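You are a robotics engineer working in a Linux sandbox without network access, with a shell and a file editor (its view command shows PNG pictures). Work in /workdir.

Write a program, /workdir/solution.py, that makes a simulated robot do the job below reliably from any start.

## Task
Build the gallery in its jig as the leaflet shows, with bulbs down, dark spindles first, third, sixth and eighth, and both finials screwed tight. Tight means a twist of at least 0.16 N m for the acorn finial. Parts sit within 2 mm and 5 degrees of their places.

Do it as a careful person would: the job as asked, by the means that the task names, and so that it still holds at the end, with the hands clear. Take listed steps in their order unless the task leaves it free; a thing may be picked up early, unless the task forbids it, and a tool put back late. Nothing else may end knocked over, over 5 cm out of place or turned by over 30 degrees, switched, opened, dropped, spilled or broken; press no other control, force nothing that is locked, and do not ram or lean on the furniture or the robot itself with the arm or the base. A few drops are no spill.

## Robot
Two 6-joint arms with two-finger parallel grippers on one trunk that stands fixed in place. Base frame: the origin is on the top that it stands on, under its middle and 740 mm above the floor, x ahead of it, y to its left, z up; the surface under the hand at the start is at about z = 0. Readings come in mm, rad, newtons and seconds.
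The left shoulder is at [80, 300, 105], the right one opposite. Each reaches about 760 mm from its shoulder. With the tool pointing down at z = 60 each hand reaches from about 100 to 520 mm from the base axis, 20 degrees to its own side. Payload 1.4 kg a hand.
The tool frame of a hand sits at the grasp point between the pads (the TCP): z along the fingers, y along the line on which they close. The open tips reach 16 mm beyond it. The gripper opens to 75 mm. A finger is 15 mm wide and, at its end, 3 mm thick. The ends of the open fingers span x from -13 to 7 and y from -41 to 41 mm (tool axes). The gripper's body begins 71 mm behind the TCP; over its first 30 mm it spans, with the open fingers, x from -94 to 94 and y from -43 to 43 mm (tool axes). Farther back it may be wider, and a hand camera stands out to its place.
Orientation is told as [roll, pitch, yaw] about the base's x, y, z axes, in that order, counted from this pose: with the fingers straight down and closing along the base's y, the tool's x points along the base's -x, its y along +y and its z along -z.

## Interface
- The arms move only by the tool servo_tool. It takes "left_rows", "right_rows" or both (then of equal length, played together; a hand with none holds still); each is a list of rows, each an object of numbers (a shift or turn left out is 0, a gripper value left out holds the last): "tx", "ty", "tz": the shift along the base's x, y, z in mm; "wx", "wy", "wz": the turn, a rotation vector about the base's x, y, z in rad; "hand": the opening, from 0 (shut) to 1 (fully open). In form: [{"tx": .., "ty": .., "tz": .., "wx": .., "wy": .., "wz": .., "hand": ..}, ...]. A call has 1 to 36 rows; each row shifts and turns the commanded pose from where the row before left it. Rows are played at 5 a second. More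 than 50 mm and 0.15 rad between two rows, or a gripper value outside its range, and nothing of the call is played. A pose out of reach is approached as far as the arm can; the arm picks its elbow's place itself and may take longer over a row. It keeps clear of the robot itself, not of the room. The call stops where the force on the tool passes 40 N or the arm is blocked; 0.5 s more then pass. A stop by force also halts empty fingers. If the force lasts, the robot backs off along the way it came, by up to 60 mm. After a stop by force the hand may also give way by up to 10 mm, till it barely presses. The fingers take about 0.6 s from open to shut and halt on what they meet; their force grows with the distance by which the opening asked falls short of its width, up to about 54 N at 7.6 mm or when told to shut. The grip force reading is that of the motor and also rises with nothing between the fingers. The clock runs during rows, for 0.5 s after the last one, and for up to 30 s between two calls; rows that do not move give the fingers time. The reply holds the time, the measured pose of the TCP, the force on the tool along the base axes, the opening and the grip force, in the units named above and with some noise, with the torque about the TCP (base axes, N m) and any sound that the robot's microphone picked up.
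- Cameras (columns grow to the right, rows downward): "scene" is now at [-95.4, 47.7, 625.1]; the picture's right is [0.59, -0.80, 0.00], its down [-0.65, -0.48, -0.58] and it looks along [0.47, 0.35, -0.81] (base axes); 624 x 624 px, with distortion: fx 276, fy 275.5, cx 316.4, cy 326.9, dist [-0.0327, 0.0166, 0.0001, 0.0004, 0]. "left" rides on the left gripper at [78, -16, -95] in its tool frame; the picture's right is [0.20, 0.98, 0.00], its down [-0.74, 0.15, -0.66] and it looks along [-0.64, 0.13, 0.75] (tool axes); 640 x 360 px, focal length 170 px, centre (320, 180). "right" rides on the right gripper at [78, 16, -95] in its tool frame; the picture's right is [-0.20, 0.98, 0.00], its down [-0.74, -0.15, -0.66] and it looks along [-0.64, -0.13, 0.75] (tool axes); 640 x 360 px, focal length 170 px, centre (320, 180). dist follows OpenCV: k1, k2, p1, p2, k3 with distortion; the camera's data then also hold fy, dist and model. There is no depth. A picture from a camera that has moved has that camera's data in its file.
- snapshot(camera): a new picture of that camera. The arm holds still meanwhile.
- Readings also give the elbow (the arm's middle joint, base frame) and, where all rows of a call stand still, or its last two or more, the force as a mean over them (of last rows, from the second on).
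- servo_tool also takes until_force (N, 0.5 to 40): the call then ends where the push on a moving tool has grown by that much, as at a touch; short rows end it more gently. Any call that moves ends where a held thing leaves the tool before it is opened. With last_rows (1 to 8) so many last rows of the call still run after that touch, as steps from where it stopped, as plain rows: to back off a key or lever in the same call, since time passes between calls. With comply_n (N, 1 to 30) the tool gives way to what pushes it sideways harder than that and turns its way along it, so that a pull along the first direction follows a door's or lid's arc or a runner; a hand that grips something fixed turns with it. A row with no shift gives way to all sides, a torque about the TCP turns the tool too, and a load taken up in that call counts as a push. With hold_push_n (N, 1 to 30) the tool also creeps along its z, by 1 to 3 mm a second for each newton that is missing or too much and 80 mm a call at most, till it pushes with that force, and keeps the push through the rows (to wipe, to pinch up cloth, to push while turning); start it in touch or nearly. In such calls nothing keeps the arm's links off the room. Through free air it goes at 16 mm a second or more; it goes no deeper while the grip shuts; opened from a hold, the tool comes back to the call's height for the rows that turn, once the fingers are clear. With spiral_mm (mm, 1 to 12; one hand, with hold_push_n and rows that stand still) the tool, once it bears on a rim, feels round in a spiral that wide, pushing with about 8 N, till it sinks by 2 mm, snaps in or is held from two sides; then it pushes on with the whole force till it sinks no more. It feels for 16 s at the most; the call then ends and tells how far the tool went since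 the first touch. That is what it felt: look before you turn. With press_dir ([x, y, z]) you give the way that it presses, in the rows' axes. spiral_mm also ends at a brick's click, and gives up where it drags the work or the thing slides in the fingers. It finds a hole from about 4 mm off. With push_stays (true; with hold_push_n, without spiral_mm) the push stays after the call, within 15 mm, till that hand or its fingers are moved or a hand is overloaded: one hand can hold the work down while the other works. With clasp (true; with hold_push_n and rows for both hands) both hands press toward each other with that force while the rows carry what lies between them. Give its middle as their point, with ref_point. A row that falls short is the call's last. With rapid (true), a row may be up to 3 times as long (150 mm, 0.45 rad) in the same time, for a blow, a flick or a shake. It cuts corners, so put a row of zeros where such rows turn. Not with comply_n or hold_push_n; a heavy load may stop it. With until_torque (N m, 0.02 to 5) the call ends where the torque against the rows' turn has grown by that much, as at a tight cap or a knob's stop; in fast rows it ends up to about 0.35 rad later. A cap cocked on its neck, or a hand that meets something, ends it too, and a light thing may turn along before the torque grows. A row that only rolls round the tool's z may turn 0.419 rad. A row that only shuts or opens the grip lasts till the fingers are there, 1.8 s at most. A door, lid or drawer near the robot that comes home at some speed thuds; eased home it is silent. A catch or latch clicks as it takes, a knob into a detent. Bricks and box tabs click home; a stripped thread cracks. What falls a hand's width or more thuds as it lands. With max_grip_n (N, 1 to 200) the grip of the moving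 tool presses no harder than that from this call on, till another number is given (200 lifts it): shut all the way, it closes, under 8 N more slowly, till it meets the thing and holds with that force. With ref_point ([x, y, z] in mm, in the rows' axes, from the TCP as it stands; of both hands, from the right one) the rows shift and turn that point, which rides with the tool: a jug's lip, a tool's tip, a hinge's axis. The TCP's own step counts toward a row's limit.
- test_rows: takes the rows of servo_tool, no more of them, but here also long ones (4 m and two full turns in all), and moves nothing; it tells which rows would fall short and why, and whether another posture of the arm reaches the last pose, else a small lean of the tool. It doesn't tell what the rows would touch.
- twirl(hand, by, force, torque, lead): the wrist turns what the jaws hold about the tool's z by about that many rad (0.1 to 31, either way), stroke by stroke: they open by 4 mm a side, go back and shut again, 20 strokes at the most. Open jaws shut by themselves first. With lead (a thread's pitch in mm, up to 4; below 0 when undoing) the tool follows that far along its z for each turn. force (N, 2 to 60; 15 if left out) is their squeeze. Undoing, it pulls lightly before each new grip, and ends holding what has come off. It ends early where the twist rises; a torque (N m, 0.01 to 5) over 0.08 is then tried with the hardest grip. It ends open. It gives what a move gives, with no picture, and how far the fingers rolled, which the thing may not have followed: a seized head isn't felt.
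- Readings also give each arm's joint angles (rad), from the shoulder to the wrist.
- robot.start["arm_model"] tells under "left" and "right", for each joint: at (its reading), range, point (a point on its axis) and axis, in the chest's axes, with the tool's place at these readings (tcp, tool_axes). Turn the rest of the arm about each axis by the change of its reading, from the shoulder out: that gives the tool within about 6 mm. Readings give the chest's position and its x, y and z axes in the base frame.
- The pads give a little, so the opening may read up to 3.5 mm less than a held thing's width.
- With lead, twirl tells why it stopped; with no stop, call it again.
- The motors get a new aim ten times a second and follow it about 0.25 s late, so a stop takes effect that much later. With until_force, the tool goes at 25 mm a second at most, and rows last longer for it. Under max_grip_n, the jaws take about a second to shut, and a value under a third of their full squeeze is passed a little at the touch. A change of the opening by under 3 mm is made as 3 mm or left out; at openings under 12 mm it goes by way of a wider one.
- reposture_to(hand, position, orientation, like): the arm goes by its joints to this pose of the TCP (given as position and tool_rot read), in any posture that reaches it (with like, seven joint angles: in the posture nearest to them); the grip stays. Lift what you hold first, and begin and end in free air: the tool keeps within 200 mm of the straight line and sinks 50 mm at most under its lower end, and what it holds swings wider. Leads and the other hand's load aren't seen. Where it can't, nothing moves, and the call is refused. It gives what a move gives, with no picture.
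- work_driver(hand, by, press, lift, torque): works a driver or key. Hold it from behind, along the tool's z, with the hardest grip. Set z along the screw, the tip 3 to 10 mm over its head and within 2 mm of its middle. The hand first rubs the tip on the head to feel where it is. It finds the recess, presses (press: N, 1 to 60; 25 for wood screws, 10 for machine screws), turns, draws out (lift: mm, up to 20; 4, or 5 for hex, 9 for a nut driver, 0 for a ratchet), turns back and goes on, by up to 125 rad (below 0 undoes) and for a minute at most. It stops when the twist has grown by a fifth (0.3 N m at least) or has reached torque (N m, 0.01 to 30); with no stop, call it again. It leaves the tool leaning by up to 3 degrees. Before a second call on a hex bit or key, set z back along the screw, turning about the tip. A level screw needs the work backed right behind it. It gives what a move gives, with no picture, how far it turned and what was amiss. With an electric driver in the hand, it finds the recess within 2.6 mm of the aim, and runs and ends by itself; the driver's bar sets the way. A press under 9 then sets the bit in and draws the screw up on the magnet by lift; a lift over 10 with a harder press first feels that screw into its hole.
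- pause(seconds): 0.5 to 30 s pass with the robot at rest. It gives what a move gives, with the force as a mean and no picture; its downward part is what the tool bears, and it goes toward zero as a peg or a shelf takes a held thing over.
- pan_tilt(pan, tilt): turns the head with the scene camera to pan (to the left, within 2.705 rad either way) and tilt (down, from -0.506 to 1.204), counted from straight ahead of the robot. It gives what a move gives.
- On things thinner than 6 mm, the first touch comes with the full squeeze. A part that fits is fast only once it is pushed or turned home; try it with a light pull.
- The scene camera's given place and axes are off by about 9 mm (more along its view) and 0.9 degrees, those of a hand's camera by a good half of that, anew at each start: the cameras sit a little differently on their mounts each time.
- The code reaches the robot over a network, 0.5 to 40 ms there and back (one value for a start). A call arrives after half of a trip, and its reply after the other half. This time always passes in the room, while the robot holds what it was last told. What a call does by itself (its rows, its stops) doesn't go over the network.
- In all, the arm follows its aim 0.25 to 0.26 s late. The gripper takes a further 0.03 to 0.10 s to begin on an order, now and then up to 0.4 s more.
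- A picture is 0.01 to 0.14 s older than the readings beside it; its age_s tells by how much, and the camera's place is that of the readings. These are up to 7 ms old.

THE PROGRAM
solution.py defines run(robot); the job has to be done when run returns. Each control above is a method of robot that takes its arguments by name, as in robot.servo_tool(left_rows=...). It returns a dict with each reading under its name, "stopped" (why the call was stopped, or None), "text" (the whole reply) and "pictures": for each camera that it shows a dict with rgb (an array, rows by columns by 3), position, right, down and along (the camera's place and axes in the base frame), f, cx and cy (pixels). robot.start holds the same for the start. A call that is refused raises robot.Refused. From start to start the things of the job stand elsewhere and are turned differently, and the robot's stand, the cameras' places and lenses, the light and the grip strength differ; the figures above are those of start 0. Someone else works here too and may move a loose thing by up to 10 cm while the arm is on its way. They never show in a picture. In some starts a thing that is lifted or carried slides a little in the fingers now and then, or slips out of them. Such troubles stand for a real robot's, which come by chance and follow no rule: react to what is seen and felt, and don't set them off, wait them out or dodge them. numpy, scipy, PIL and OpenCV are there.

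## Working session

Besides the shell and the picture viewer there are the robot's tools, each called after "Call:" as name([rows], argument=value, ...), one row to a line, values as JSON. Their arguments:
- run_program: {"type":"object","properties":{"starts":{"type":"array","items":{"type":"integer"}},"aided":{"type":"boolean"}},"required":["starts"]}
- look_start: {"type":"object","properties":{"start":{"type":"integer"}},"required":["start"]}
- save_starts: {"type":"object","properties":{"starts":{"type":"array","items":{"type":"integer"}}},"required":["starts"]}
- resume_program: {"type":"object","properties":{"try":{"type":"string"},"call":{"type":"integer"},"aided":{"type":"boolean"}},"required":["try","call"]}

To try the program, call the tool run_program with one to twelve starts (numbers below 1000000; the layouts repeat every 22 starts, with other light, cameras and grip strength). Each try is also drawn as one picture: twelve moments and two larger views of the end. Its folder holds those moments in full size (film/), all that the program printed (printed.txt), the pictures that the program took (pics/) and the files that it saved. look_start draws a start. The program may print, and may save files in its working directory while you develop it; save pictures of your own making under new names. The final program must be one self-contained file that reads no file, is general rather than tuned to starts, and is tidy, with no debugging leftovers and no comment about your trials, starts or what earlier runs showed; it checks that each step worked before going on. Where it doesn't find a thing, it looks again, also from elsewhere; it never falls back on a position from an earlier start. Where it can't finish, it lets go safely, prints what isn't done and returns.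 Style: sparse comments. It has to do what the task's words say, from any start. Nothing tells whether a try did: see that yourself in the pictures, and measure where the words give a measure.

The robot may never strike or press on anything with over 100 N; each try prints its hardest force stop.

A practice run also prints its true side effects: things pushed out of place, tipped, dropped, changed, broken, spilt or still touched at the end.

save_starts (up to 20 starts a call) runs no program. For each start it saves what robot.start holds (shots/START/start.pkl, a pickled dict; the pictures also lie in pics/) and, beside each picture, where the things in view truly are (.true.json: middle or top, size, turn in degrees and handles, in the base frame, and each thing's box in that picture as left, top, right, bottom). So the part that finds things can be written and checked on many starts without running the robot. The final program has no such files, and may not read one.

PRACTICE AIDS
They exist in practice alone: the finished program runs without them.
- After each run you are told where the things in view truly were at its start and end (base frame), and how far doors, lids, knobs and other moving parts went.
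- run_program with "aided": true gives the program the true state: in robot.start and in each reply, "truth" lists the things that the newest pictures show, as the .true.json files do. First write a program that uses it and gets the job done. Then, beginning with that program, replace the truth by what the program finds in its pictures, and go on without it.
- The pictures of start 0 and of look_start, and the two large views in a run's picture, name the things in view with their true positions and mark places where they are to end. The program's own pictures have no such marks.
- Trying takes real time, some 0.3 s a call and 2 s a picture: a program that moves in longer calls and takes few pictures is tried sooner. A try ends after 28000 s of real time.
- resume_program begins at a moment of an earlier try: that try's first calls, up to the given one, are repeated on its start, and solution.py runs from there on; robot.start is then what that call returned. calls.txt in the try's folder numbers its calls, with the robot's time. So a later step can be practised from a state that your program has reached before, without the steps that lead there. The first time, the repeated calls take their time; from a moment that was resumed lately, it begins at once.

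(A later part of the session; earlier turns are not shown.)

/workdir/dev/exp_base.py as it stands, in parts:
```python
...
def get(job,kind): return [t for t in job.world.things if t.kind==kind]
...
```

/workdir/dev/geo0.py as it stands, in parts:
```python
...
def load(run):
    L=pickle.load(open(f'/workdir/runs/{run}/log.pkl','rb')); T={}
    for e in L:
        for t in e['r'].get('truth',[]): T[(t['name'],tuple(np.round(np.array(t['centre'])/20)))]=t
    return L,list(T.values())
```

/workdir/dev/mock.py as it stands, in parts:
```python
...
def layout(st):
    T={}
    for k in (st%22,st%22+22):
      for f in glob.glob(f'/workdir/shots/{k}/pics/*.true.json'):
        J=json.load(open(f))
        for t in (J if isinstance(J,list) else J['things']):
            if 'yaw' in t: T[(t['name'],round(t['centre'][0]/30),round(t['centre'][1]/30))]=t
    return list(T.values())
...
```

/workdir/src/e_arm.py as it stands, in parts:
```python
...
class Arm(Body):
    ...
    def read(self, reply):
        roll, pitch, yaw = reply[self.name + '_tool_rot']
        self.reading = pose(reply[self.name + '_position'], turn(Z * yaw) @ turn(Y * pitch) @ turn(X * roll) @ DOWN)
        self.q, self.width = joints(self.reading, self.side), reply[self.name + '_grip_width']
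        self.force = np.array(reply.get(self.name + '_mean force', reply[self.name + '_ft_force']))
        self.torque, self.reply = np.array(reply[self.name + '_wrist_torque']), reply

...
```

```bash
cd /workdir && cat src/h_hands.py dev/devlib.py dev/exp_base.py dev/exp4.py
```

```text
# ---------------------------------------------------------------- taking and fitting

def resting(xy, yaw=0.02, tilt=0.002, z=0.2):
    return np.diag(np.array([xy, xy, z, tilt, tilt, yaw]) ** 2)


class Seat:
    """A thing's place on another one. The two first meet with the thing by entry above it."""

    def __init__(self, on, x, z, entry, touch=(0,)):
        self.on, self.local, self.entry, self.touch = on, flat(x, 0, z), entry, np.outer(touch, X)

    @property
    def T(self):
        return self.on.T @ self.local


class Hands:
    def __init__(self, robot):
        self.robot, self.world, self.fixtures = robot, World(), []
        self.arms = [Arm(robot, self.world, name) for name in ('left', 'right')]

    def room(self, *but):
        return Room([(t.shape, t.T) for t in self.world.things if t.arm is None and t not in but] + self.fixtures)

    def look(self, arm, fingers=False):
        return arm.look(fingers)

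    def travel(self, arm, T, width=None):
        goal = arm.aim(T)
        load = [] if arm.held is None else [carry(arm.held.T, arm.held.shape.cloud[::2])]
        legs = leeway(goal) > 0 and route(arm, self.room(), goal, {round(width or arm.width), round(arm.width)}, load)
        if not legs:
            raise Trouble('no free way for the arm')
        for k, leg in enumerate(legs):
            if leg and not arm.follow(leg, 1 if 0 < k < len(legs) - 1 else 0.7, width=width if k == 1 else None):
                raise Trouble('the arm was stopped on its way')
        arm.allowance = np.zeros(6)

    def rise_over(self, thing, H):
        """How far the fingers have to rise from the grasp H to clear the thing."""
        near = carry(thing.place, thing.shape.cloud)
        near = near[norm((near - H[:3, 3])[:, :2]) < 50]
        return (near[:, 2].max() - carry(H, FINGER_TIP)[:, 2].min() + 8) / approach(H)[2]

    def to_take(self, arm, room, thing, grip):
        poses = [thing.T @ S @ grip.T for S in TURNS[thing.kind]]
        rise = self.rise_over(thing, poses[0])
        found = stance_for(arm, room, poses, grip.width + 13, (0, rise / 2, rise))
        return found and (found[0], inv(thing.T) @ poses[found[1]])

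    def to_fit(self, arm, room, thing, seat, grasp, width):
        poses = [seat.T @ S @ grasp for S in TURNS[thing.kind]]
        top = seat.entry + 14
        found = stance_for(arm, room, poses, width + 7, (0, 15, top / 2, top), seat.T[:3, 3] + Z * seat.entry)
        return found and (found[0], TURNS[thing.kind][found[1]])

    def plan(self, thing, seat, arms):
        best, with_it, without = (np.inf,), self.room(), self.room(thing)
        for grip, arm in product(sorted(GRIPS[thing.kind], key=lambda g: g.cost), arms):
            if grip.cost + 1.5 < best[0]:
                take = self.to_take(arm, with_it, thing, grip)
                fit = take and self.to_fit(arm, without, thing, seat, grip.T, grip.width)
                if fit and grip.cost + take[0] + fit[0] < best[0]:
                    best = grip.cost + take[0] + fit[0], arm, grip, take[1]
        if len(best) == 1:
            raise Trouble(f'no grasp for the {thing.kind}')
        return best

    def take(self, arm, thing, grip, grasp, lift):
        def over(height):
            H = shifted(thing.T @ grasp, approach(thing.T @ grasp) * height)
            return arm.eased(H, H[:3, 3])

        rise = self.rise_over(thing, over(0))
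        self.travel(arm, over(rise), grip.width + 13)
        self.look(arm)
        if (thing.match or 0) < SEEN:
            raise Trouble(f'the {thing.kind} is not where it was')
        if norm(gap(arm.tool, over(rise))[:3]) > 2.5:
            arm.go(over(rise))
        arm.steer(over(3), step=10)
        self.look(arm)
        for _ in range(3):
            if norm(arm.steer(over(0))[:3]) < 0.9:
                break
        before = arm.tool
        arm.grip(0)
        if abs(arm.width - grip.width + 1.2) > 3:
            raise Trouble(f'the fingers missed the {thing.kind}')
        ideal = inv(grasp)
        T = nudged(ideal, gap(ideal, inv(before) @ thing.T) * [1, 0, 1, 0, 1, 0])
        self.world.put(thing, T, np.diag(np.array([0.7, 0.4, 0.6, 0.01, 0.012, 0.01]) ** 2), arm=arm)
        arm.held = thing
        arm.nudge(Z * lift)

    def slacken(self, thing, mm, rad):
        """Allows for a held thing having slid and swung between the pads."""
        M = lever(thing.T[:3, 3] - Z * 9)
        self.world.loosen(thing, M @ np.diag(np.array([mm, 0, mm, rad / 10, rad, rad / 10]) ** 2) @ M.T)

    def fit(self, arm, thing, seat, grip):
        found = self.to_fit(arm, self.room(), thing, seat, inv(thing.T), grip.width)
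        if not found:
            raise Trouble(f'the {thing.kind} is held badly')
        seat.local = seat.local @ found[1]

        def over(height, aside=(0, 0, 0)):
            T = shifted(seat.T, Z * height + aside)
            return arm.eased(T @ inv(thing.T), T[:3, 3])

        def miss():
            return gap(seat.T, thing.place)[:3]

        def off(aside):
            points = seat.touch + Z * 0
            return norm((carry(thing.place, points) - carry(seat.T, points) - aside)[:, :2]).max()

        self.travel(arm, over(seat.entry + 12))
        self.look(arm)
        for attempt in range(10):
            aside = np.zeros(3) if attempt < 2 else turn(Z * attempt * 2.4)[:, 0] * 0.55 * np.sqrt(attempt)
            arm.steer(over(seat.entry + 4.5, aside), step=5)
            self.look(arm)
            for k in range(5):
                arm.steer(over(seat.entry + 2, aside))
                if off(aside) < 0.7:
                    break
            before = gap(seat.T, thing.place) * [1, 1, 1, 1e3, 1e3, 1e3]
            arm.go(nudged(over(seat.entry - 4, aside), arm.allowance), step=2)
            print('   attempt', attempt, k, aside, before - np.r_[Z * seat.entry, 0, 0, 0], miss() - Z * seat.entry, arm.force)
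            if miss()[2] < seat.entry - 2.6:
                break
            self.slacken(thing, 0.4, 0.02)
        else:
            raise Trouble(f'the {thing.kind} does not go in')
        return over, miss

    def let_go(self, arm, thing, T, cov, width, on=None):
        H = arm.tool
        rise = self.rise_over(thing, H)
        arm.grip(width)
        arm.held = None
        self.world.put(thing, T, cov, on=on)
        H = shifted(H, approach(H) * rise)
        arm.go(arm.eased(H, H[:3, 3]), step=10)
import pickle,time,os,copy
np.set_printoptions(precision=2,suppress=True,linewidth=200)
def overlay(view,world,k=2,box=None,things=None):
    im=view.rgb.copy(); im[view.mask>0]=(im[view.mask>0]*.6).astype(np.uint8)+np.uint8([0,0,40]); im=cv2.resize(im,None,fx=k,fy=k,interpolation=cv2.INTER_CUBIC)
    for t in things or world.things:
        e=Edges.of(view,t.shape,t.place,[(o.shape,o.place) for o in world.things if o is not t])
        col=(0,255,255) if (t.match or 0)>.45 else (255,0,255)
        for a,b in zip(e.pixels,e.normal):
            d=b[::-1]*[1,-1]*.6*k; c=(a+.5)*k-.5
            cv2.line(im,tuple(np.round((c-d)*16).astype(int)),tuple(np.round((c+d)*16).astype(int)),col,1,cv2.LINE_AA,4)
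    if box: im=im[box[1]*k:box[3]*k,box[0]*k:box[2]*k]
    return im[::-1,::-1].copy()
def from_truth(truth):
    out=[]
    for t in truth:
        if 'yaw' not in t: continue
        n=t['name']; x,y,z=t['centre']; yaw=np.radians(t['yaw']); lo=t['foot_top_z'][0]
        if t['tilt']>3: continue
        if n=='gallery jig': out.append(('jig',flat(x,y,0,yaw),n))
        elif 'board' in n: out.append(('stand' if 'right' in n else 'board',flat(x,y,0,yaw+np.pi/2),n))
        else:
            for k in ('foot rail','top rail','spindle','post','finial'):
                if k in n: out.append((k,flat(x,y,lo,yaw),n))
    return out
def resting(xy,yaw=0.05,tilt=0.002,z=0.2): return np.diag(np.array([xy,xy,z,tilt,tilt,yaw])**2)
class Spy:
    def __init__(s,robot): s._r=robot; s.start=robot.start; s.Refused=robot.Refused; s.n=0; s.truth=robot.start.get('truth'); s.t=0
    def __getattr__(s,name):
        if name.startswith('_'): raise AttributeError(name)
        f=getattr(s._r,name)
        def call(**k):
            r=f(**k); s.n+=1; s.t=r.get('time',s.t)
            if 'truth' in r: s.truth=r['truth']
            if r.get('stopped'): print('  [%d] stopped:'%s.n,r['stopped'])
            for l in r['text'].split('\n'):
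                if l and not l.startswith(('left_','right_','time','chest','head pan','left joints allow','right joints allow','stopped','picture','left picture','right picture')) and name!='snapshot': print('  [%d]'%s.n,l[:300])
            return r
        return call
class Pk(pickle.Pickler):
    def persistent_id(s,o):
        if isinstance(o,Spy): return ('spy',)
        if isinstance(o,View): return ('none',)
        if isinstance(o,Shape):
            for k,v in SHAPES.items():
                if v is o: return ('shape',k)
        if isinstance(o,type) and globals().get(o.__name__) is o and o.__module__==Spy.__module__: return ('cls',o.__name__)
class Up(pickle.Unpickler):
    def persistent_load(s,p): return s.spy if p[0]=='spy' else None if p[0]=='none' else SHAPES[p[1]] if p[0]=='shape' else globals()[p[1]]
def save(job,name):
    with open(name+'.pkl','wb') as f: Pk(f).dump((job.robot.n,job))
    print('CHECKPOINT',name,'call',job.robot.n,'t',job.robot.t)
def restore(robot,path):
    u=Up(open(path,'rb')); u.spy=Spy(robot); u.spy.n,job=u.load()
    for a in job.arms:
        if robot is not None and a.name+'_position' in robot.start: a.read(robot.start)
    return job
NL=[0]
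def dev_look(s,a,fingers=False):
    C0=a.camera()[0]; h0=a.held and a.held.T; v=a.look(fingers); NL[0]+=1
    print('look %d [%d] t%.0f'%(NL[0],s.robot.n,s.robot.t),(gap(C0,v.T)*[1,1,1,1e3,1e3,1e3]).round(1),' '.join('%s%s%.0f'%('*'*(t is a.held),t.kind[:2],t.match*100) for t in s.world.things if t.match is not None),'' if a.held is None else (gap(h0,a.held.T)*[1,1,1,1e3,1e3,1e3]).round(1))
    cv2.imwrite('ov%03d.jpg'%NL[0],overlay(v,s.world)[...,::-1]); return v
Hands.look=dev_look
def timed(f):
    def g(*a,**k):
        t=time.process_time(); r=f(*a,**k); t=time.process_time()-t
        if t>1.5: print('   slow',f.__name__,'%.1f'%t)
        return r
    return g
route=timed(route)
def get(job,kind): return [t for t in job.world.things if t.kind==kind]
def tell(job,word):
    for t in job.robot.truth or []:
        if word in t['name']: print('   truth',t['name'],t['centre'],t.get('yaw'),t.get('tilt'))
def say(a,tag): print('  ',tag,'tool',a.tool[:3,3],'lag',gap(a.sent,a.reading)[:3],'F',a.force,'M',a.torque,'w',a.width,a.reply[a.name+'_grasp_force'])
def stance(side,az,r,z,tilt,roll=0.):
    return pose(base_of(side)+turn(Z*az)@X*r+Z*z,turn(Z*az)@turn(Y*-tilt)@turn(Z*roll)@DOWN)
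def survey(J):
    a=J.arms[0]; w=J.world; seen=set()
    def add():
        for t in J.robot.truth:
            if 'leaflet' in t['name']: J.fixtures=[(Shape(boxes=[slab(210,96,0,265)]),flat(*t['centre'][:2],0,np.radians(t['yaw'])))]
        for k,T,n in from_truth(J.robot.truth):
            key=(n,round(T[0,3]/5),round(T[1,3]/5))
            if key in seen: continue
            seen.add(key); big=k in('jig','board','stand','foot rail','top rail')
            w.add(k,T,resting(4,.02 if big else 1e-4,.001 if big else .01)).label=n
    add(); a.follow([joints(stance(1,0,280,210,.35),1)])
    for az,roll,wd in ((0,0,75),(-.9,-.8,30),(-.6,1.,75),(.5,-1,50),(1.1,.6,75)):
        a.follow([joints(stance(1,az,280,210,.35,roll),1)],width=wd); J.look(a,fingers=True); add()
def place(J,t,seat,cov,lift=20):
    t0=time.process_time(); cost,a,grip,grasp=J.plan(t,seat,J.arms[:1]); print('PLAN',t.kind,'%.2f'%cost,'tilt %.0f'%np.degrees(grip.tilt),'%.1fs'%(time.process_time()-t0))
    J.take(a,t,grip,grasp,lift); say(a,'taken'); over,miss=J.fit(a,t,seat,grip)
    if seat.entry>20:
        a.go(over(12),step=8); say(a,'nearly'); print(miss())
    a.go(over(-2),step=3); say(a,'home'); print('   miss',miss())
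    J.let_go(a,t,seat.T,cov,grip.width+7,seat.on); J.look(a); print('   off',gap(seat.T,t.T)*[1,1,1,1e3,1e3,1e3])
def run(robot):
    J=Hands(Spy(robot)); survey(J); foot,jig=get(J,'foot rail')[0],get(J,'jig')[0]
    place(J,foot,Seat(jig,0,JIG_TOP,9,RODS),resting(.6,.005)); save(J,'foot')
    pools={c:[t for t in get(J,'spindle') if c in t.label] for c in('dark','pale')}
    for k,x in enumerate(HOLES):
        place(J,pools['dark' if k in(0,2,5,7) else 'pale'].pop(),Seat(foot,x,FOOT_HIGH-TENON,TENON),resting(.4,1e-4,.02))
    save(J,'spindles')
    for t,x in zip(get(J,'post'),RODS):
        place(J,t,Seat(foot,x,FOOT_HIGH,ROD_HIGH-FOOT_HIGH),resting(.4,1e-4,.01))
    save(J,'posts')
    place(J,get(J,'top rail')[0],Seat(foot,0,80,26,RODS),resting(.4,.003,.003))
    save(J,'top')
```

```bash
cd /workdir && cat dev/mock.py dev/exp7.py dev/exp9.py dev/mont.py dev/zoom.py dev/build.py; ls runs shots; ls shots/0 shots/0/pics; cat shots/0/pics/000_scene.true.json | head -80
```

```text
import sys,json,glob; sys.path.insert(0,'/workdir/dev')
def layout(st):
    T={}
    for k in (st%22,st%22+22):
      for f in glob.glob(f'/workdir/shots/{k}/pics/*.true.json'):
        J=json.load(open(f))
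        for t in (J if isinstance(J,list) else J['things']):
            if 'yaw' in t: T[(t['name'],round(t['centre'][0]/30),round(t['centre'][1]/30))]=t
    return list(T.values())
class Mock:
    class Refused(Exception): pass
    def __init__(s,st):
        d=pickle.load(open(f'/workdir/shots/{st}/start.pkl','rb')); s.truth=layout(st); s.t=0; s.w={'left':75.,'right':75.}; s.T={}; s.stop=0
        for h in s.w:
            r,p,y=d[h+'_tool_rot']; s.T[h]=pose(d[h+'_position'],turn(Z*y)@turn(Y*p)@turn(X*r)@DOWN)
        s.start=s.reply(); s.start['pictures']=d['pictures']
    def reply(s):
        from scipy.spatial.transform import Rotation as Ro
        r=dict(stopped=None,text='',time=s.t,truth=s.truth)
        for h in s.w:
            r.update({h+'_position':s.T[h][:3,3].tolist(),h+'_tool_rot':Ro.from_matrix(s.T[h][:3,:3]@DOWN).as_euler('xyz').tolist(),h+'_grip_width':s.w[h],h+'_ft_force':[0,0,0],h+'_wrist_torque':[0,0,0],h+'_grasp_force':0})
        return r
    def servo_tool(s,left_rows=None,right_rows=None,**k):
        for h,rows in(('left',left_rows),('right',right_rows)):
            for r in rows or []:
                d=np.array([r.get(x,0) for x in('tx','ty','tz','wx','wy','wz')]); assert norm(d[:3])<=50 and (norm(d[3:])<=.15 or k.get('rapid') or norm(unit(d[3:])-s.T[h][:3,2]*np.sign(d[3:]@s.T[h][:3,2]))<1e-3),d
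                s.T[h]=nudged(s.T[h],d); s.t+=.2; q=joints(s.T[h],1 if h=='left' else -1)
                if leeway(q)<-.02: print('MOCK out of reach',h,q)
                if 'hand' in r: s.w[h]=r['hand']*75 if r['hand']>0 else s.stop
        s.t+=.5; return s.reply()
    def snapshot(s,camera): return dict(text='',pictures=s.start['pictures'])
def mockify():
    def look(s,a,fingers=False):
        NL[0]+=1
        for t in s.world.things: t.match=1
    Hands.look=look; take=Hands.take
    def tk(s,arm,thing,grip,*a,**k): s.robot._r.stop=grip.width-1; return take(s,arm,thing,grip,*a,**k)
    Hands.take=tk
if __name__=='__main__':
    import os; os.makedirs('/tmp/mock',exist_ok=True); os.chdir('/tmp/mock')
    exec(open('/workdir/solution.py').read()); mockify()
    for st in sys.argv[1:]:
        print('=====',st); m=Mock(int(st)); run(m); print('time',m.t,'looks',NL[0])
def span(J,a,room,T,grip,width):
    ok=[]
    for az in np.arange(-3.3,3.3,.1):
        H=T@flat(0,0,0,az)@grip; q=a.aim(H)
        if leeway(q)>.03 and room.hand_clearance(H,a.side,width)>1: ok.append(az)
    runs=np.split(np.array(ok),np.nonzero(np.diff(ok)>.15)[0]+1); return max(runs,key=len)
def run(robot):
    J=restore(robot,'/workdir/runs/014_start3/started.pkl'); a=J.arms[0]; foot=get(J,'foot rail')[0]
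    t=get(J,'finial')[0]; seat=Seat(foot,RODS[0],96,10); grip=Grip(8,28,0,10,2.5)
    out=heading(seat.T[:3,3]-base_of(1)); seat.local=seat.local@flat(0,0,0,out-heading(seat.T[:3,0]))
    azs=span(J,a,J.room(t),shifted(seat.T,Z*8),grip.T,36); print('span',azs[0],azs[-1])
    def over(h,az):
        T=shifted(seat.T,Z*h)@flat(0,0,0,az); return a.eased(T@grip.T,T[:3,3])
    def st(tag): print('  ',tag,'z',gap(seat.T,a.tool@inv(grip.T))[:3],'lag',gap(a.sent,a.reading)*[1,1,1,1e3,1e3,1e3],'F',a.force,'M',a.torque,'w',a.width,a.q)
    J.travel(a,over(40,azs[-1]),38); h=6.3; a.steer(over(h+3,azs[-1])); a.steer(over(h,azs[-1])); J.look(a); st('there')
    for k in range(3):
        a.grip(0,25); st('grip'); z0=gap(seat.T,a.tool@inv(grip.T))[2]
        poses=[chain(a.aim(over(h-1.5,az)),1)[0] for az in np.arange(azs[-1],azs[0],-.14)]
        ok=a.play(poses,until_torque=.2); st('turned')
        a.grip(38); st('open'); J.world.loosen(t,resting(.2,1e-4,.003,1.5)); J.look(a); tell(J,'finial'); h=gap(seat.T,t.T)[2]; print('h',h)
        save(J,'s%d'%k)
        if not ok: break
        a.go(over(h,azs[-1]/3+azs[0]*2/3),step=30); st('b1'); a.go(over(h,azs[-1]),step=30); st('b2'); a.steer(over(h,azs[-1])); st('b3')
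def run(robot):
    J=restore(robot,'/workdir/runs/020_start3/ready.pkl'); a=J.arms[0]; foot=get(J,'foot rail')[0]
    t=get(J,'finial')[0]; seat=Seat(foot,RODS[0],96,10); grip=Grip(8,28,np.radians(15),10,2.5)
    out=heading(seat.T[:3,3]-base_of(1)); seat.local=seat.local@flat(0,0,0,out-heading(seat.T[:3,0]))
    def over(h,az): return shifted(seat.T,Z*h)@flat(0,0,0,az)@grip.T
    def st(tag): print('  ',tag,'z',gap(seat.T,a.tool@inv(grip.T))[:3],'lag',gap(a.sent,a.reading)*[1,1,1,1e3,1e3,1e3],'F',a.force,'M',a.torque,'w',a.width)
    a.sent=a.reading
    from scipy.spatial.transform import Rotation as Ro
    a.read(J.robot.reposture_to(hand='left',position=a.sent[:3,3].tolist(),orientation=Ro.from_matrix(a.sent[:3,:3]@DOWN).as_euler('xyz').tolist()))
    az=1.2; H=over(35,az); J.travel(a,a.eased(H,H[:3,3]),38); a.steer(over(4,az)); a.steer(over(0,az))
    for stroke in range(4):
        a.grip(0); st('grip')
        for k in range(34):
            az-=.08; a.go(over(-.5,az))
            if abs(a.torque[2])>.12: st('az %.2f'%az); J.robot.snapshot(camera='left'); tell(J,'finial')
            if abs(a.torque[2])>.5: break
        a.grip(38); st('open'); J.robot.snapshot(camera='left'); tell(J,'finial'); print([x for x in J.robot.truth if 'finial' in x['name']])
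        if k<33: break
        a.play([chain(a.aim(over(0,z)),1)[0] for z in np.linspace(az,1.2,9)],rapid=True); az=1.2; a.steer(over(0,az)); save(J,'s%d'%stroke)
    H=over(35,az); a.go(a.eased(H,H[:3,3]))
import sys
from PIL import Image, ImageDraw
def mont(files,out,cols=2,scale=1.0,rot=True,crop=None):
    ims=[]
    for f in files:
        im=Image.open(f).convert('RGB')
        if crop: im=im.crop(crop)
        if rot and 'scene' not in f: im=im.rotate(180)
        im=im.resize((int(im.width*scale),int(im.height*scale)),Image.BICUBIC)
        ImageDraw.Draw(im).text((3,3),f.split('/')[-1],fill=(255,0,255))
        ims.append(im)
    w=max(i.width for i in ims);h=max(i.height for i in ims)
    W=Image.new('RGB',(w*cols,h*((len(ims)+cols-1)//cols)))
    for i,im in enumerate(ims): W.paste(im,((i%cols)*w,(i//cols)*h))
    W.save(out)
if __name__=='__main__':
    import argparse
    p=argparse.ArgumentParser(); p.add_argument('files',nargs='+'); p.add_argument('-o',default='/tmp/m.png'); p.add_argument('-c',type=int,default=2); p.add_argument('-s',type=float,default=1); p.add_argument('-n',action='store_true'); p.add_argument('--crop',default=None)
    a=p.parse_args(); mont(a.files,a.o,a.c,a.s,not a.n,tuple(map(int,a.crop.split(','))) if a.crop else None)
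import sys, numpy as np, cv2
def zoom(im,box,k,gamma=1.0,grid=10):
    x0,y0,x1,y1=box
    z=cv2.resize(im[y0:y1,x0:x1],None,fx=k,fy=k,interpolation=cv2.INTER_CUBIC)
    z=(255*(z/255.)**gamma).astype(np.uint8).copy()
    for x in range((x0+grid-1)//grid*grid,x1,grid):
        X=int((x-x0+.5)*k); cv2.line(z,(X,0),(X,6),(0,255,255),1)
        if x%(2*grid)==0: cv2.putText(z,str(x),(X-10,18),0,0.35,(0,255,255))
        for y in range((y0+grid-1)//grid*grid,y1,grid): z[int((y-y0+.5)*k),X]=(0,255,255)
    for y in range((y0+grid-1)//grid*grid,y1,grid):
        Y=int((y-y0+.5)*k); cv2.line(z,(0,Y),(6,Y),(0,255,255),1)
        if y%(2*grid)==0: cv2.putText(z,str(y),(8,Y+4),0,0.35,(0,255,255))
    return z
import sys,glob,os
def source(extra=()):
    return ''.join(open(f).read() for f in sorted(glob.glob('/workdir/src/[a-y]_*.py'))+list(extra))
if __name__=='__main__':
    open('/workdir/solution.py','w').write(source(['/workdir/dev/'+f for f in sys.argv[1:]]).rstrip()+'\n')
runs:
002_start1
004_start1
005_start1
006_start3
006_start6
007_start13
008_start13
009_start13
010_start13
010_start3
011_start13
012_start13
012_start3
013_start3
014_start3
015_start3
016_start3
017_start3
018_start3
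019_start3
020_start3
021_start3

shots:
0
1
10
11
12
13
14
15
16
17
18
19
2
20
21
22
23
24
25
26
27
28
29
3
30
31
32
33
34
35
36
37
38
39
4
5
6
7
8
9
shots/0:
pics
start.pkl

shots/0/pics:
000_left.json
000_left.png
000_left.true.json
000_right.json
000_right.png
000_right.true.json
000_scene.json
000_scene.png
000_scene.true.json
{"time_s": 0.0, "things": [{"name": "gallery jig", "centre": [235.0, 330.0, 18.0], "size": [317.0, 200.0, 36.0], "yaw": -90.0, "tilt": 0, "foot_top_z": [0.0, 36.0], "box": [238, 295, 377, 395]}, {"name": "gallery foot rail", "centre": [235.0, 550.0, 62.0], "size": [290.0, 36.0, 106.0], "yaw": 0.0, "tilt": 0, "foot_top_z": [9.0, 115.0], "box": [204, 269, 273, 332]}, {"name": "gallery top rail", "centre": [301.0, 618.0, 17.0], "size": [290.0, 30.0, 16.0], "yaw": -172.0, "tilt": 0, "foot_top_z": [9.0, 25.0], "box": [214, 248, 271, 308]}, {"name": "end post", "centre": [130.0, 781.0, 39.0], "size": [24.0, 24.0, 60.0], "yaw": 89.0, "tilt": 0, "foot_top_z": [9.0, 69.0], "box": [161, 268, 177, 288]}, {"name": "end post", "centre": [185.0, 735.0, 39.0], "size": [24.0, 24.0, 60.0], "yaw": -179.0, "tilt": 0, "foot_top_z": [9.0, 69.0], "box": [186, 264, 200, 284]}, {"name": "dark spindle", "centre": [130.0, 80.0, 51.0], "size": [17.0, 17.0, 79.0], "yaw": -89.0, "tilt": 0, "foot_top_z": [12.0, 90.0], "box": [364, 405, 375, 421]}, {"name": "dark spindle", "centre": [185.0, 81.0, 51.0], "size": [17.0, 17.0, 79.0], "yaw": -89.0, "tilt": 0, "foot_top_z": [12.0, 90.0], "box": [376, 384, 388, 402]}, {"name": "dark spindle", "centre": [240.0, 82.0, 51.0], "size": [17.0, 17.0, 79.0], "yaw": -89.0, "tilt": 0, "foot_top_z": [12.0, 90.0], "box": [387, 366, 399, 383]}, {"name": "dark spindle", "centre": [295.0, 83.0, 51.0], "size": [17.0, 17.0, 79.0], "yaw": -89.0, "tilt":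 0, "foot_top_z": [12.0, 90.0], "box": [397, 348, 410, 366]}, {"name": "pale spindle", "centre": [132.0, 5.0, 51.0], "size": [17.0, 17.0, 79.0], "yaw": -89.0, "tilt": 0, "foot_top_z": [12.0, 90.0], "box": [395, 427, 410, 442]}, {"name": "pale spindle", "centre": [187.0, 6.0, 51.0], "size": [17.0, 17.0, 79.0], "yaw": -89.0, "tilt": 0, "foot_top_z": [12.0, 90.0], "box": [406, 404, 422, 421]}, {"name": "pale spindle", "centre": [242.0, 7.0, 51.0], "size": [17.0, 17.0, 79.0], "yaw": -89.0, "tilt": 0, "foot_top_z": [12.0, 90.0], "box": [417, 384, 432, 401]}, {"name": "pale spindle", "centre": [297.0, 8.0, 51.0], "size": [17.0, 17.0, 79.0], "yaw": -89.0, "tilt": 0, "foot_top_z": [12.0, 90.0], "box": [426, 365, 442, 383]}, {"name": "acorn finial", "centre": [353.0, 769.0, 25.0], "size": [28.0, 28.0, 32.0], "yaw": 81.0, "tilt": 0, "foot_top_z": [9.0, 41.0], "box": [224, 242, 233, 252]}, {"name": "acorn finial", "centre": [428.0, 757.0, 14.0], "size": [28.0, 28.0, 32.0], "yaw": 68.0, "tilt": 90, "foot_top_z": [0.0, 28.0], "box": [242, 236, 251, 245]}, {"name": "gallery leaflet", "centre": [525.0, 330.0, 133.0], "size": [420.0, 193.0, 265.0], "yaw": -90.0, "tilt": 0, "foot_top_z": [0.0, 265.0], "box": [315, 167, 468, 326]}]}
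```

View /workdir/start0/pics/000_scene.png

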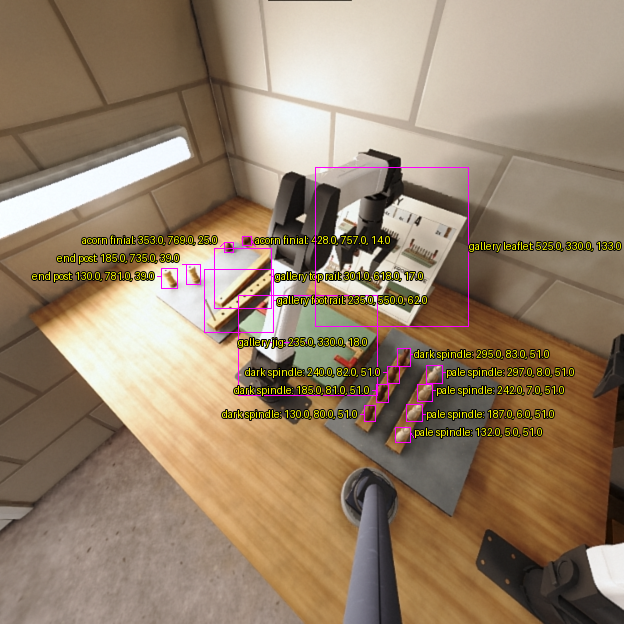

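```bash
cd /workdir && cat > dev/maps.py <<'EOF'
import sys,json,glob,numpy as np,cv2
exec(open('/workdir/dev/mock.py').read().split('class Mock')[0])
def draw(st,s=.3):
    W,H=int(1400*s),int(900*s); im=np.full((H,W,3),255,np.uint8)
    P=lambda x,y:(int((980-y)*s),int((780-x)*s))
    for y in(300,-300):
        cv2.circle(im,P(60,y),int(50*s),(0,0,0),-1)
        for r in(440,600): cv2.circle(im,P(60,y),int(r*s),(220,220,220),1)
    cv2.circle(im,P(0,0),int(30*s),(0,0,0),-1)
    for t in sorted(layout(st),key=lambda t:-t['size'][0]*t['size'][1]):
        n=t['name']; a,b,c=t['size']; yaw=np.radians(t['yaw'])
        col=(0,150,0) if 'jig' in n else (160,160,160) if 'board' in n else (200,0,200) if 'leaf' in n else (0,120,200) if 'rail' in n else (0,0,0) if 'dark' in n else (0,200,200) if 'pale' in n else (255,100,0) if 'post' in n else (0,0,255)
        pts=[P(t['centre'][0]+np.cos(yaw)*u*a/2-np.sin(yaw)*v*b/2,t['centre'][1]+np.sin(yaw)*u*a/2+np.cos(yaw)*v*b/2) for u,v in((1,1),(1,-1),(-1,-1),(-1,1))]
        cv2.polylines(im,[np.array(pts)],True,col,1 if t['tilt']<5 else 3)
    cv2.putText(im,str(st),(5,20),0,.7,(0,0,0),2); cv2.rectangle(im,(0,0),(W-1,H-1),(0,0,0),1); return im
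ims=[draw(k) for k in range(22)]; ims+=[ims[0]*0]*2
cv2.imwrite('/tmp/m.png',np.vstack([np.hstack(ims[k:k+4]) for k in range(0,24,4)]))
EOF
python dev/maps.py; python - <<'EOF'
import pickle
for k in (0,2,11,12,17):
    d=pickle.load(open(f'/workdir/shots/{k}/start.pkl','rb')); print(k,d['left_position'],d['right_position'],d.get('head pan, tilt'), list(d.keys()) if k==0 else '')
    p=d['pictures']['scene']; print({a:b for a,b in p.items() if a!='rgb'})
EOF
```

```text
0 [399.1, 297.3, 131.6] [398.3, -297.3, 130.9] [0.635, 0.948] ['stopped', 'text', 'time', 'left_position', 'left_tool_rot', 'left_ft_force', 'left_wrist_torque', 'left_grip_width', 'left_grasp_force', 'left_joint angles', 'left_elbow', 'right_position', 'right_tool_rot', 'right_ft_force', 'right_wrist_torque', 'right_grip_width', 'right_grasp_force', 'right_joint angles', 'right_elbow', 'chest position', 'chest axes', 'head pan, tilt', 'pictures', 'arm_model']
{'position': array([-95.4,  47.7, 625.1]), 'right': array([ 0.594 , -0.8045,  0.    ]), 'down': array([-0.6536, -0.4826, -0.5831]), 'along': array([ 0.4691,  0.3463, -0.8124]), 'f': 276.0, 'cx': 316.4, 'cy': 326.9, 'fy': 275.5, 'dist': array([-0.0327,  0.0166,  0.0001,  0.0004,  0.    ]), 'model': 'radial', 'age_s': 0.023}
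2 [399.2, 297.2, 133.1] [397.1, -297.2, 131.7] [0.279, 0.833] 
{'position': array([-75.8,  24.2, 634.7]), 'right': array([ 0.2761, -0.9611,  0.    ]), 'down': array([-0.7113, -0.2043, -0.6725]), 'along': array([ 0.6463,  0.1857, -0.7401]), 'f': 331.3, 'cx': 316.4, 'cy': 326.9, 'fy': 330.8, 'dist': array([-0.0327,  0.0166,  0.0001,  0.0004,  0.    ]), 'model': 'radial', 'age_s': 0.021}
11 [399.7, 297.5, 115.5] [398.7, -297.5, 130.8] [0.621, 0.984] 
{'position': array([-96.9,  45.2, 622.1]), 'right': array([ 0.5819, -0.8132,  0.    ]), 'down': array([-0.6777, -0.485 , -0.5527]), 'along': array([ 0.4495,  0.3217, -0.8334]), 'f': 249.5, 'cx': 316.4, 'cy': 326.9, 'fy': 249.0, 'dist': array([-0.0327,  0.0166,  0.0001,  0.0004,  0.    ]), 'model': 'radial', 'age_s': 0.043}
12 [399.1, 297.4, 119.9] [399.3, -297.2, 130.8] [0.321, 0.967] 
{'position': array([-85. ,  24.9, 623.6]), 'right': array([ 0.3152, -0.949 ,  0.    ]), 'down': array([-0.7807, -0.2593, -0.5685]), 'along': array([ 0.5396,  0.1792, -0.8227]), 'f': 269.0, 'cx': 316.4, 'cy': 326.9, 'fy': 268.5, 'dist': array([-0.0327,  0.0166,  0.0001,  0.0004,  0.    ]), 'model': 'radial', 'age_s': 0.047}
17 [398.7, 297.4, 131.7] [399.2, -297.1, 130.9] [0.244, 0.946] 
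{'position': array([-82.1,  19.5, 625.2]), 'right': array([ 0.2423, -0.9702,  0.    ]), 'down': array([-0.7871, -0.1966, -0.5846]), 'along': array([ 0.5672,  0.1417, -0.8113]), 'f': 327.6, 'cx': 316.4, 'cy': 326.9, 'fy': 327.0, 'dist': array([-0.0327,  0.0166,  0.0001,  0.0004,  0.    ]), 'model': 'radial', 'age_s': 0.108}
```

View /tmp/m.png

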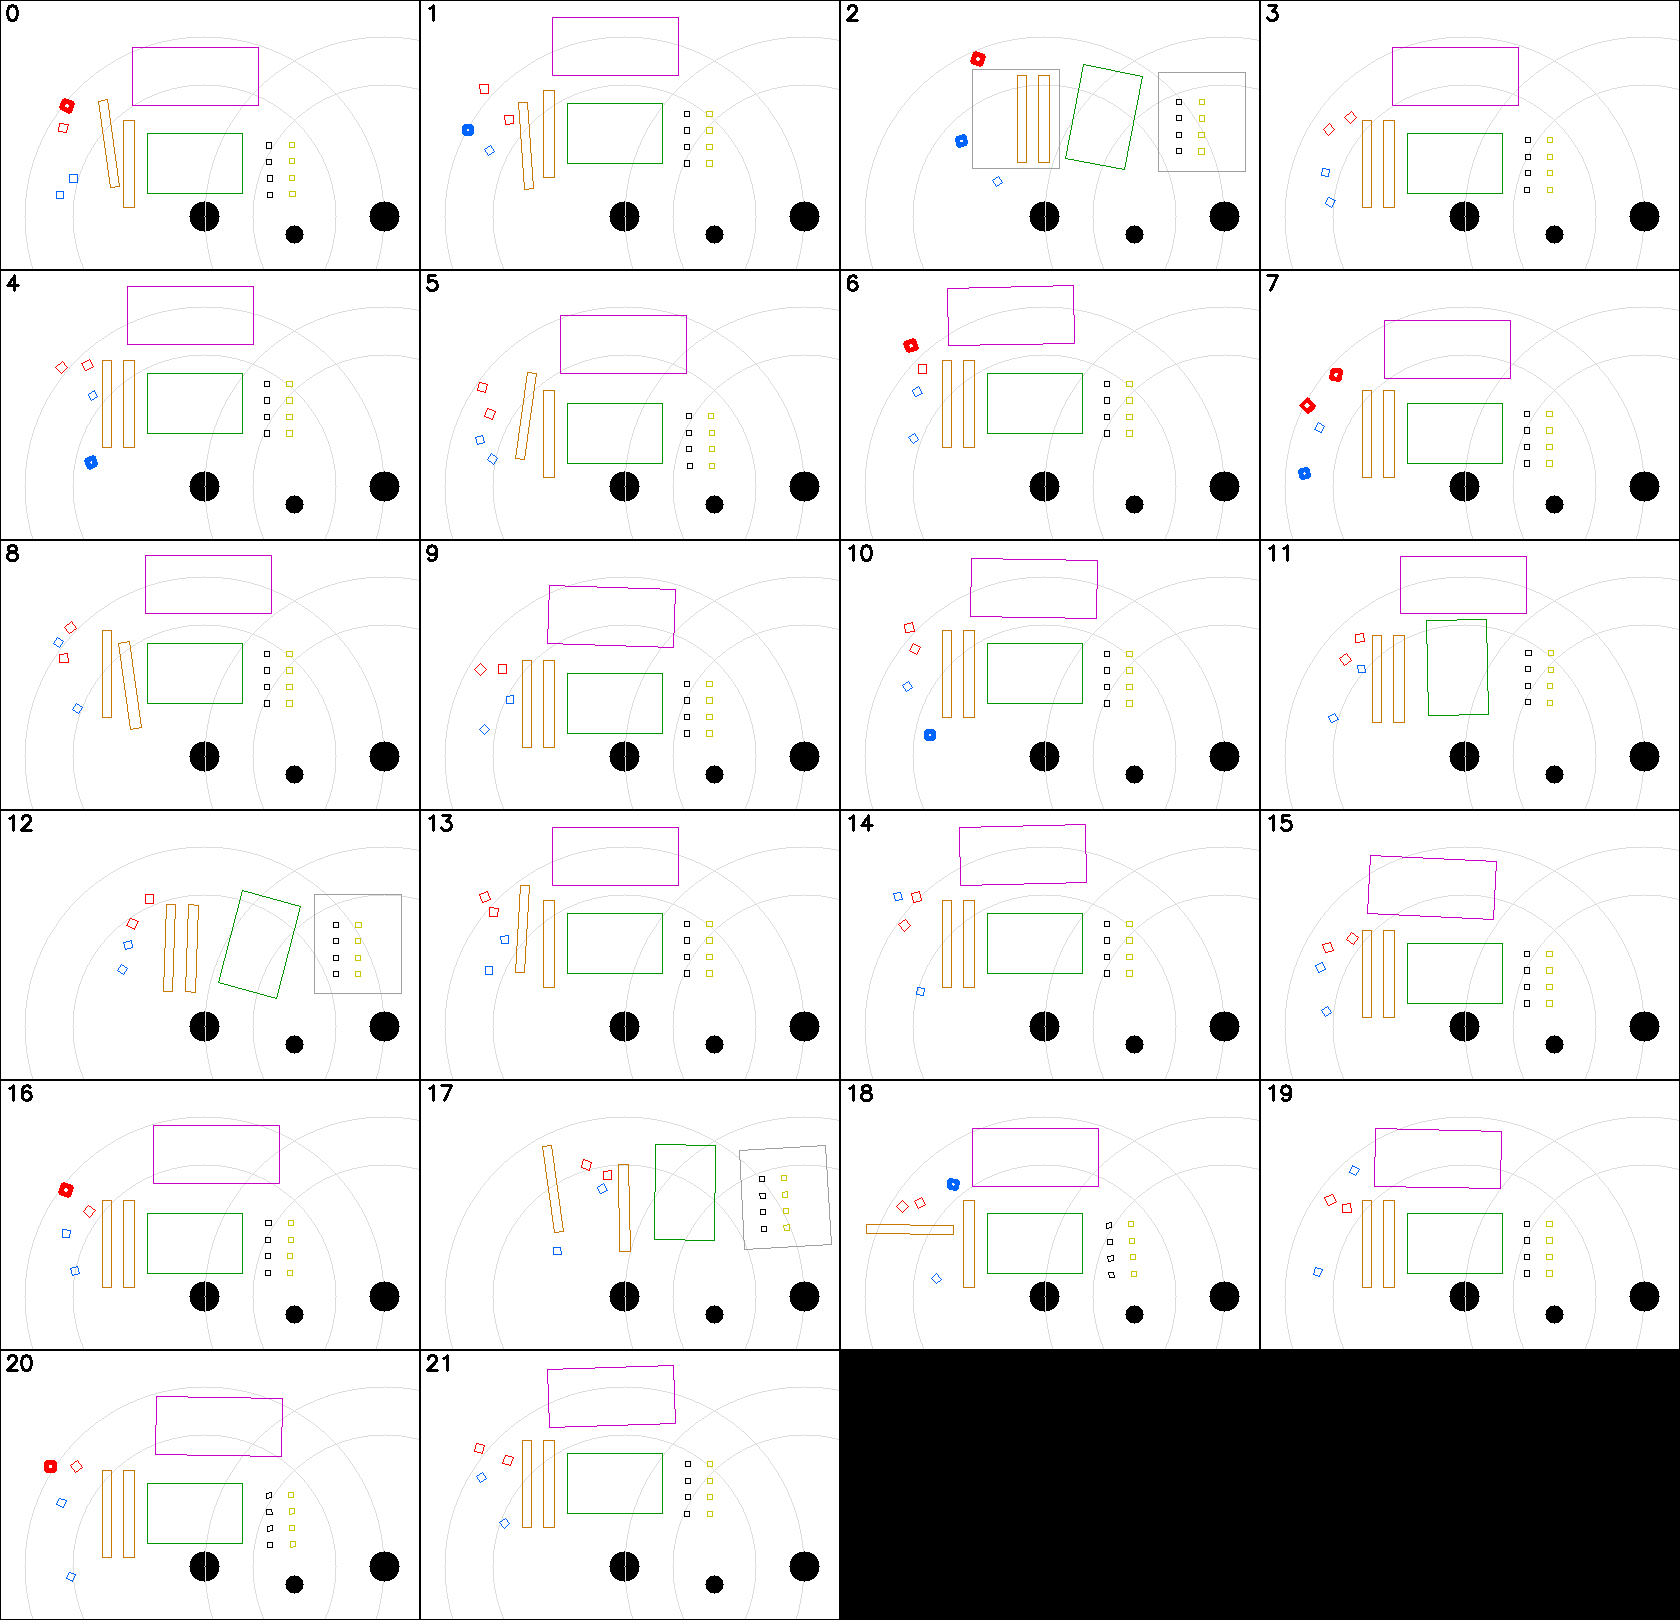

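```bash
cd /workdir && ls runs/012_start13 | head -20; ls runs/012_start13/pics | head -20; python dev/mont.py -s 1.2 -c 2 $(ls runs/012_start13/pics/*left.png | head -6) -o /tmp/m.png; python dev/mont.py -s 0.6 -c 5 $(for k in 1 2 4 5 6 7 8 9 10 11 12 14 15 16 17 18 19 20 21 13; do echo shots/$k/pics/000_scene.png; done) -o /tmp/m2.png
```

```text
calls.txt
film
film.png
foot.pkl
ov001.jpg
ov002.jpg
ov003.jpg
ov004.jpg
ov005.jpg
ov006.jpg
ov007.jpg
ov008.jpg
ov009.jpg
ov010.jpg
ov011.jpg
ov012.jpg
ov013.jpg
ov014.jpg
ov015.jpg
ov016.jpg
000_left.json
000_left.png
000_right.json
000_right.png
000_scene.json
000_scene.png
003_left.json
003_left.png
006_left.json
006_left.png
008_left.json
008_left.png
011_left.json
011_left.png
013_left.json
013_left.png
017_left.json
017_left.png
020_left.json
020_left.png
```

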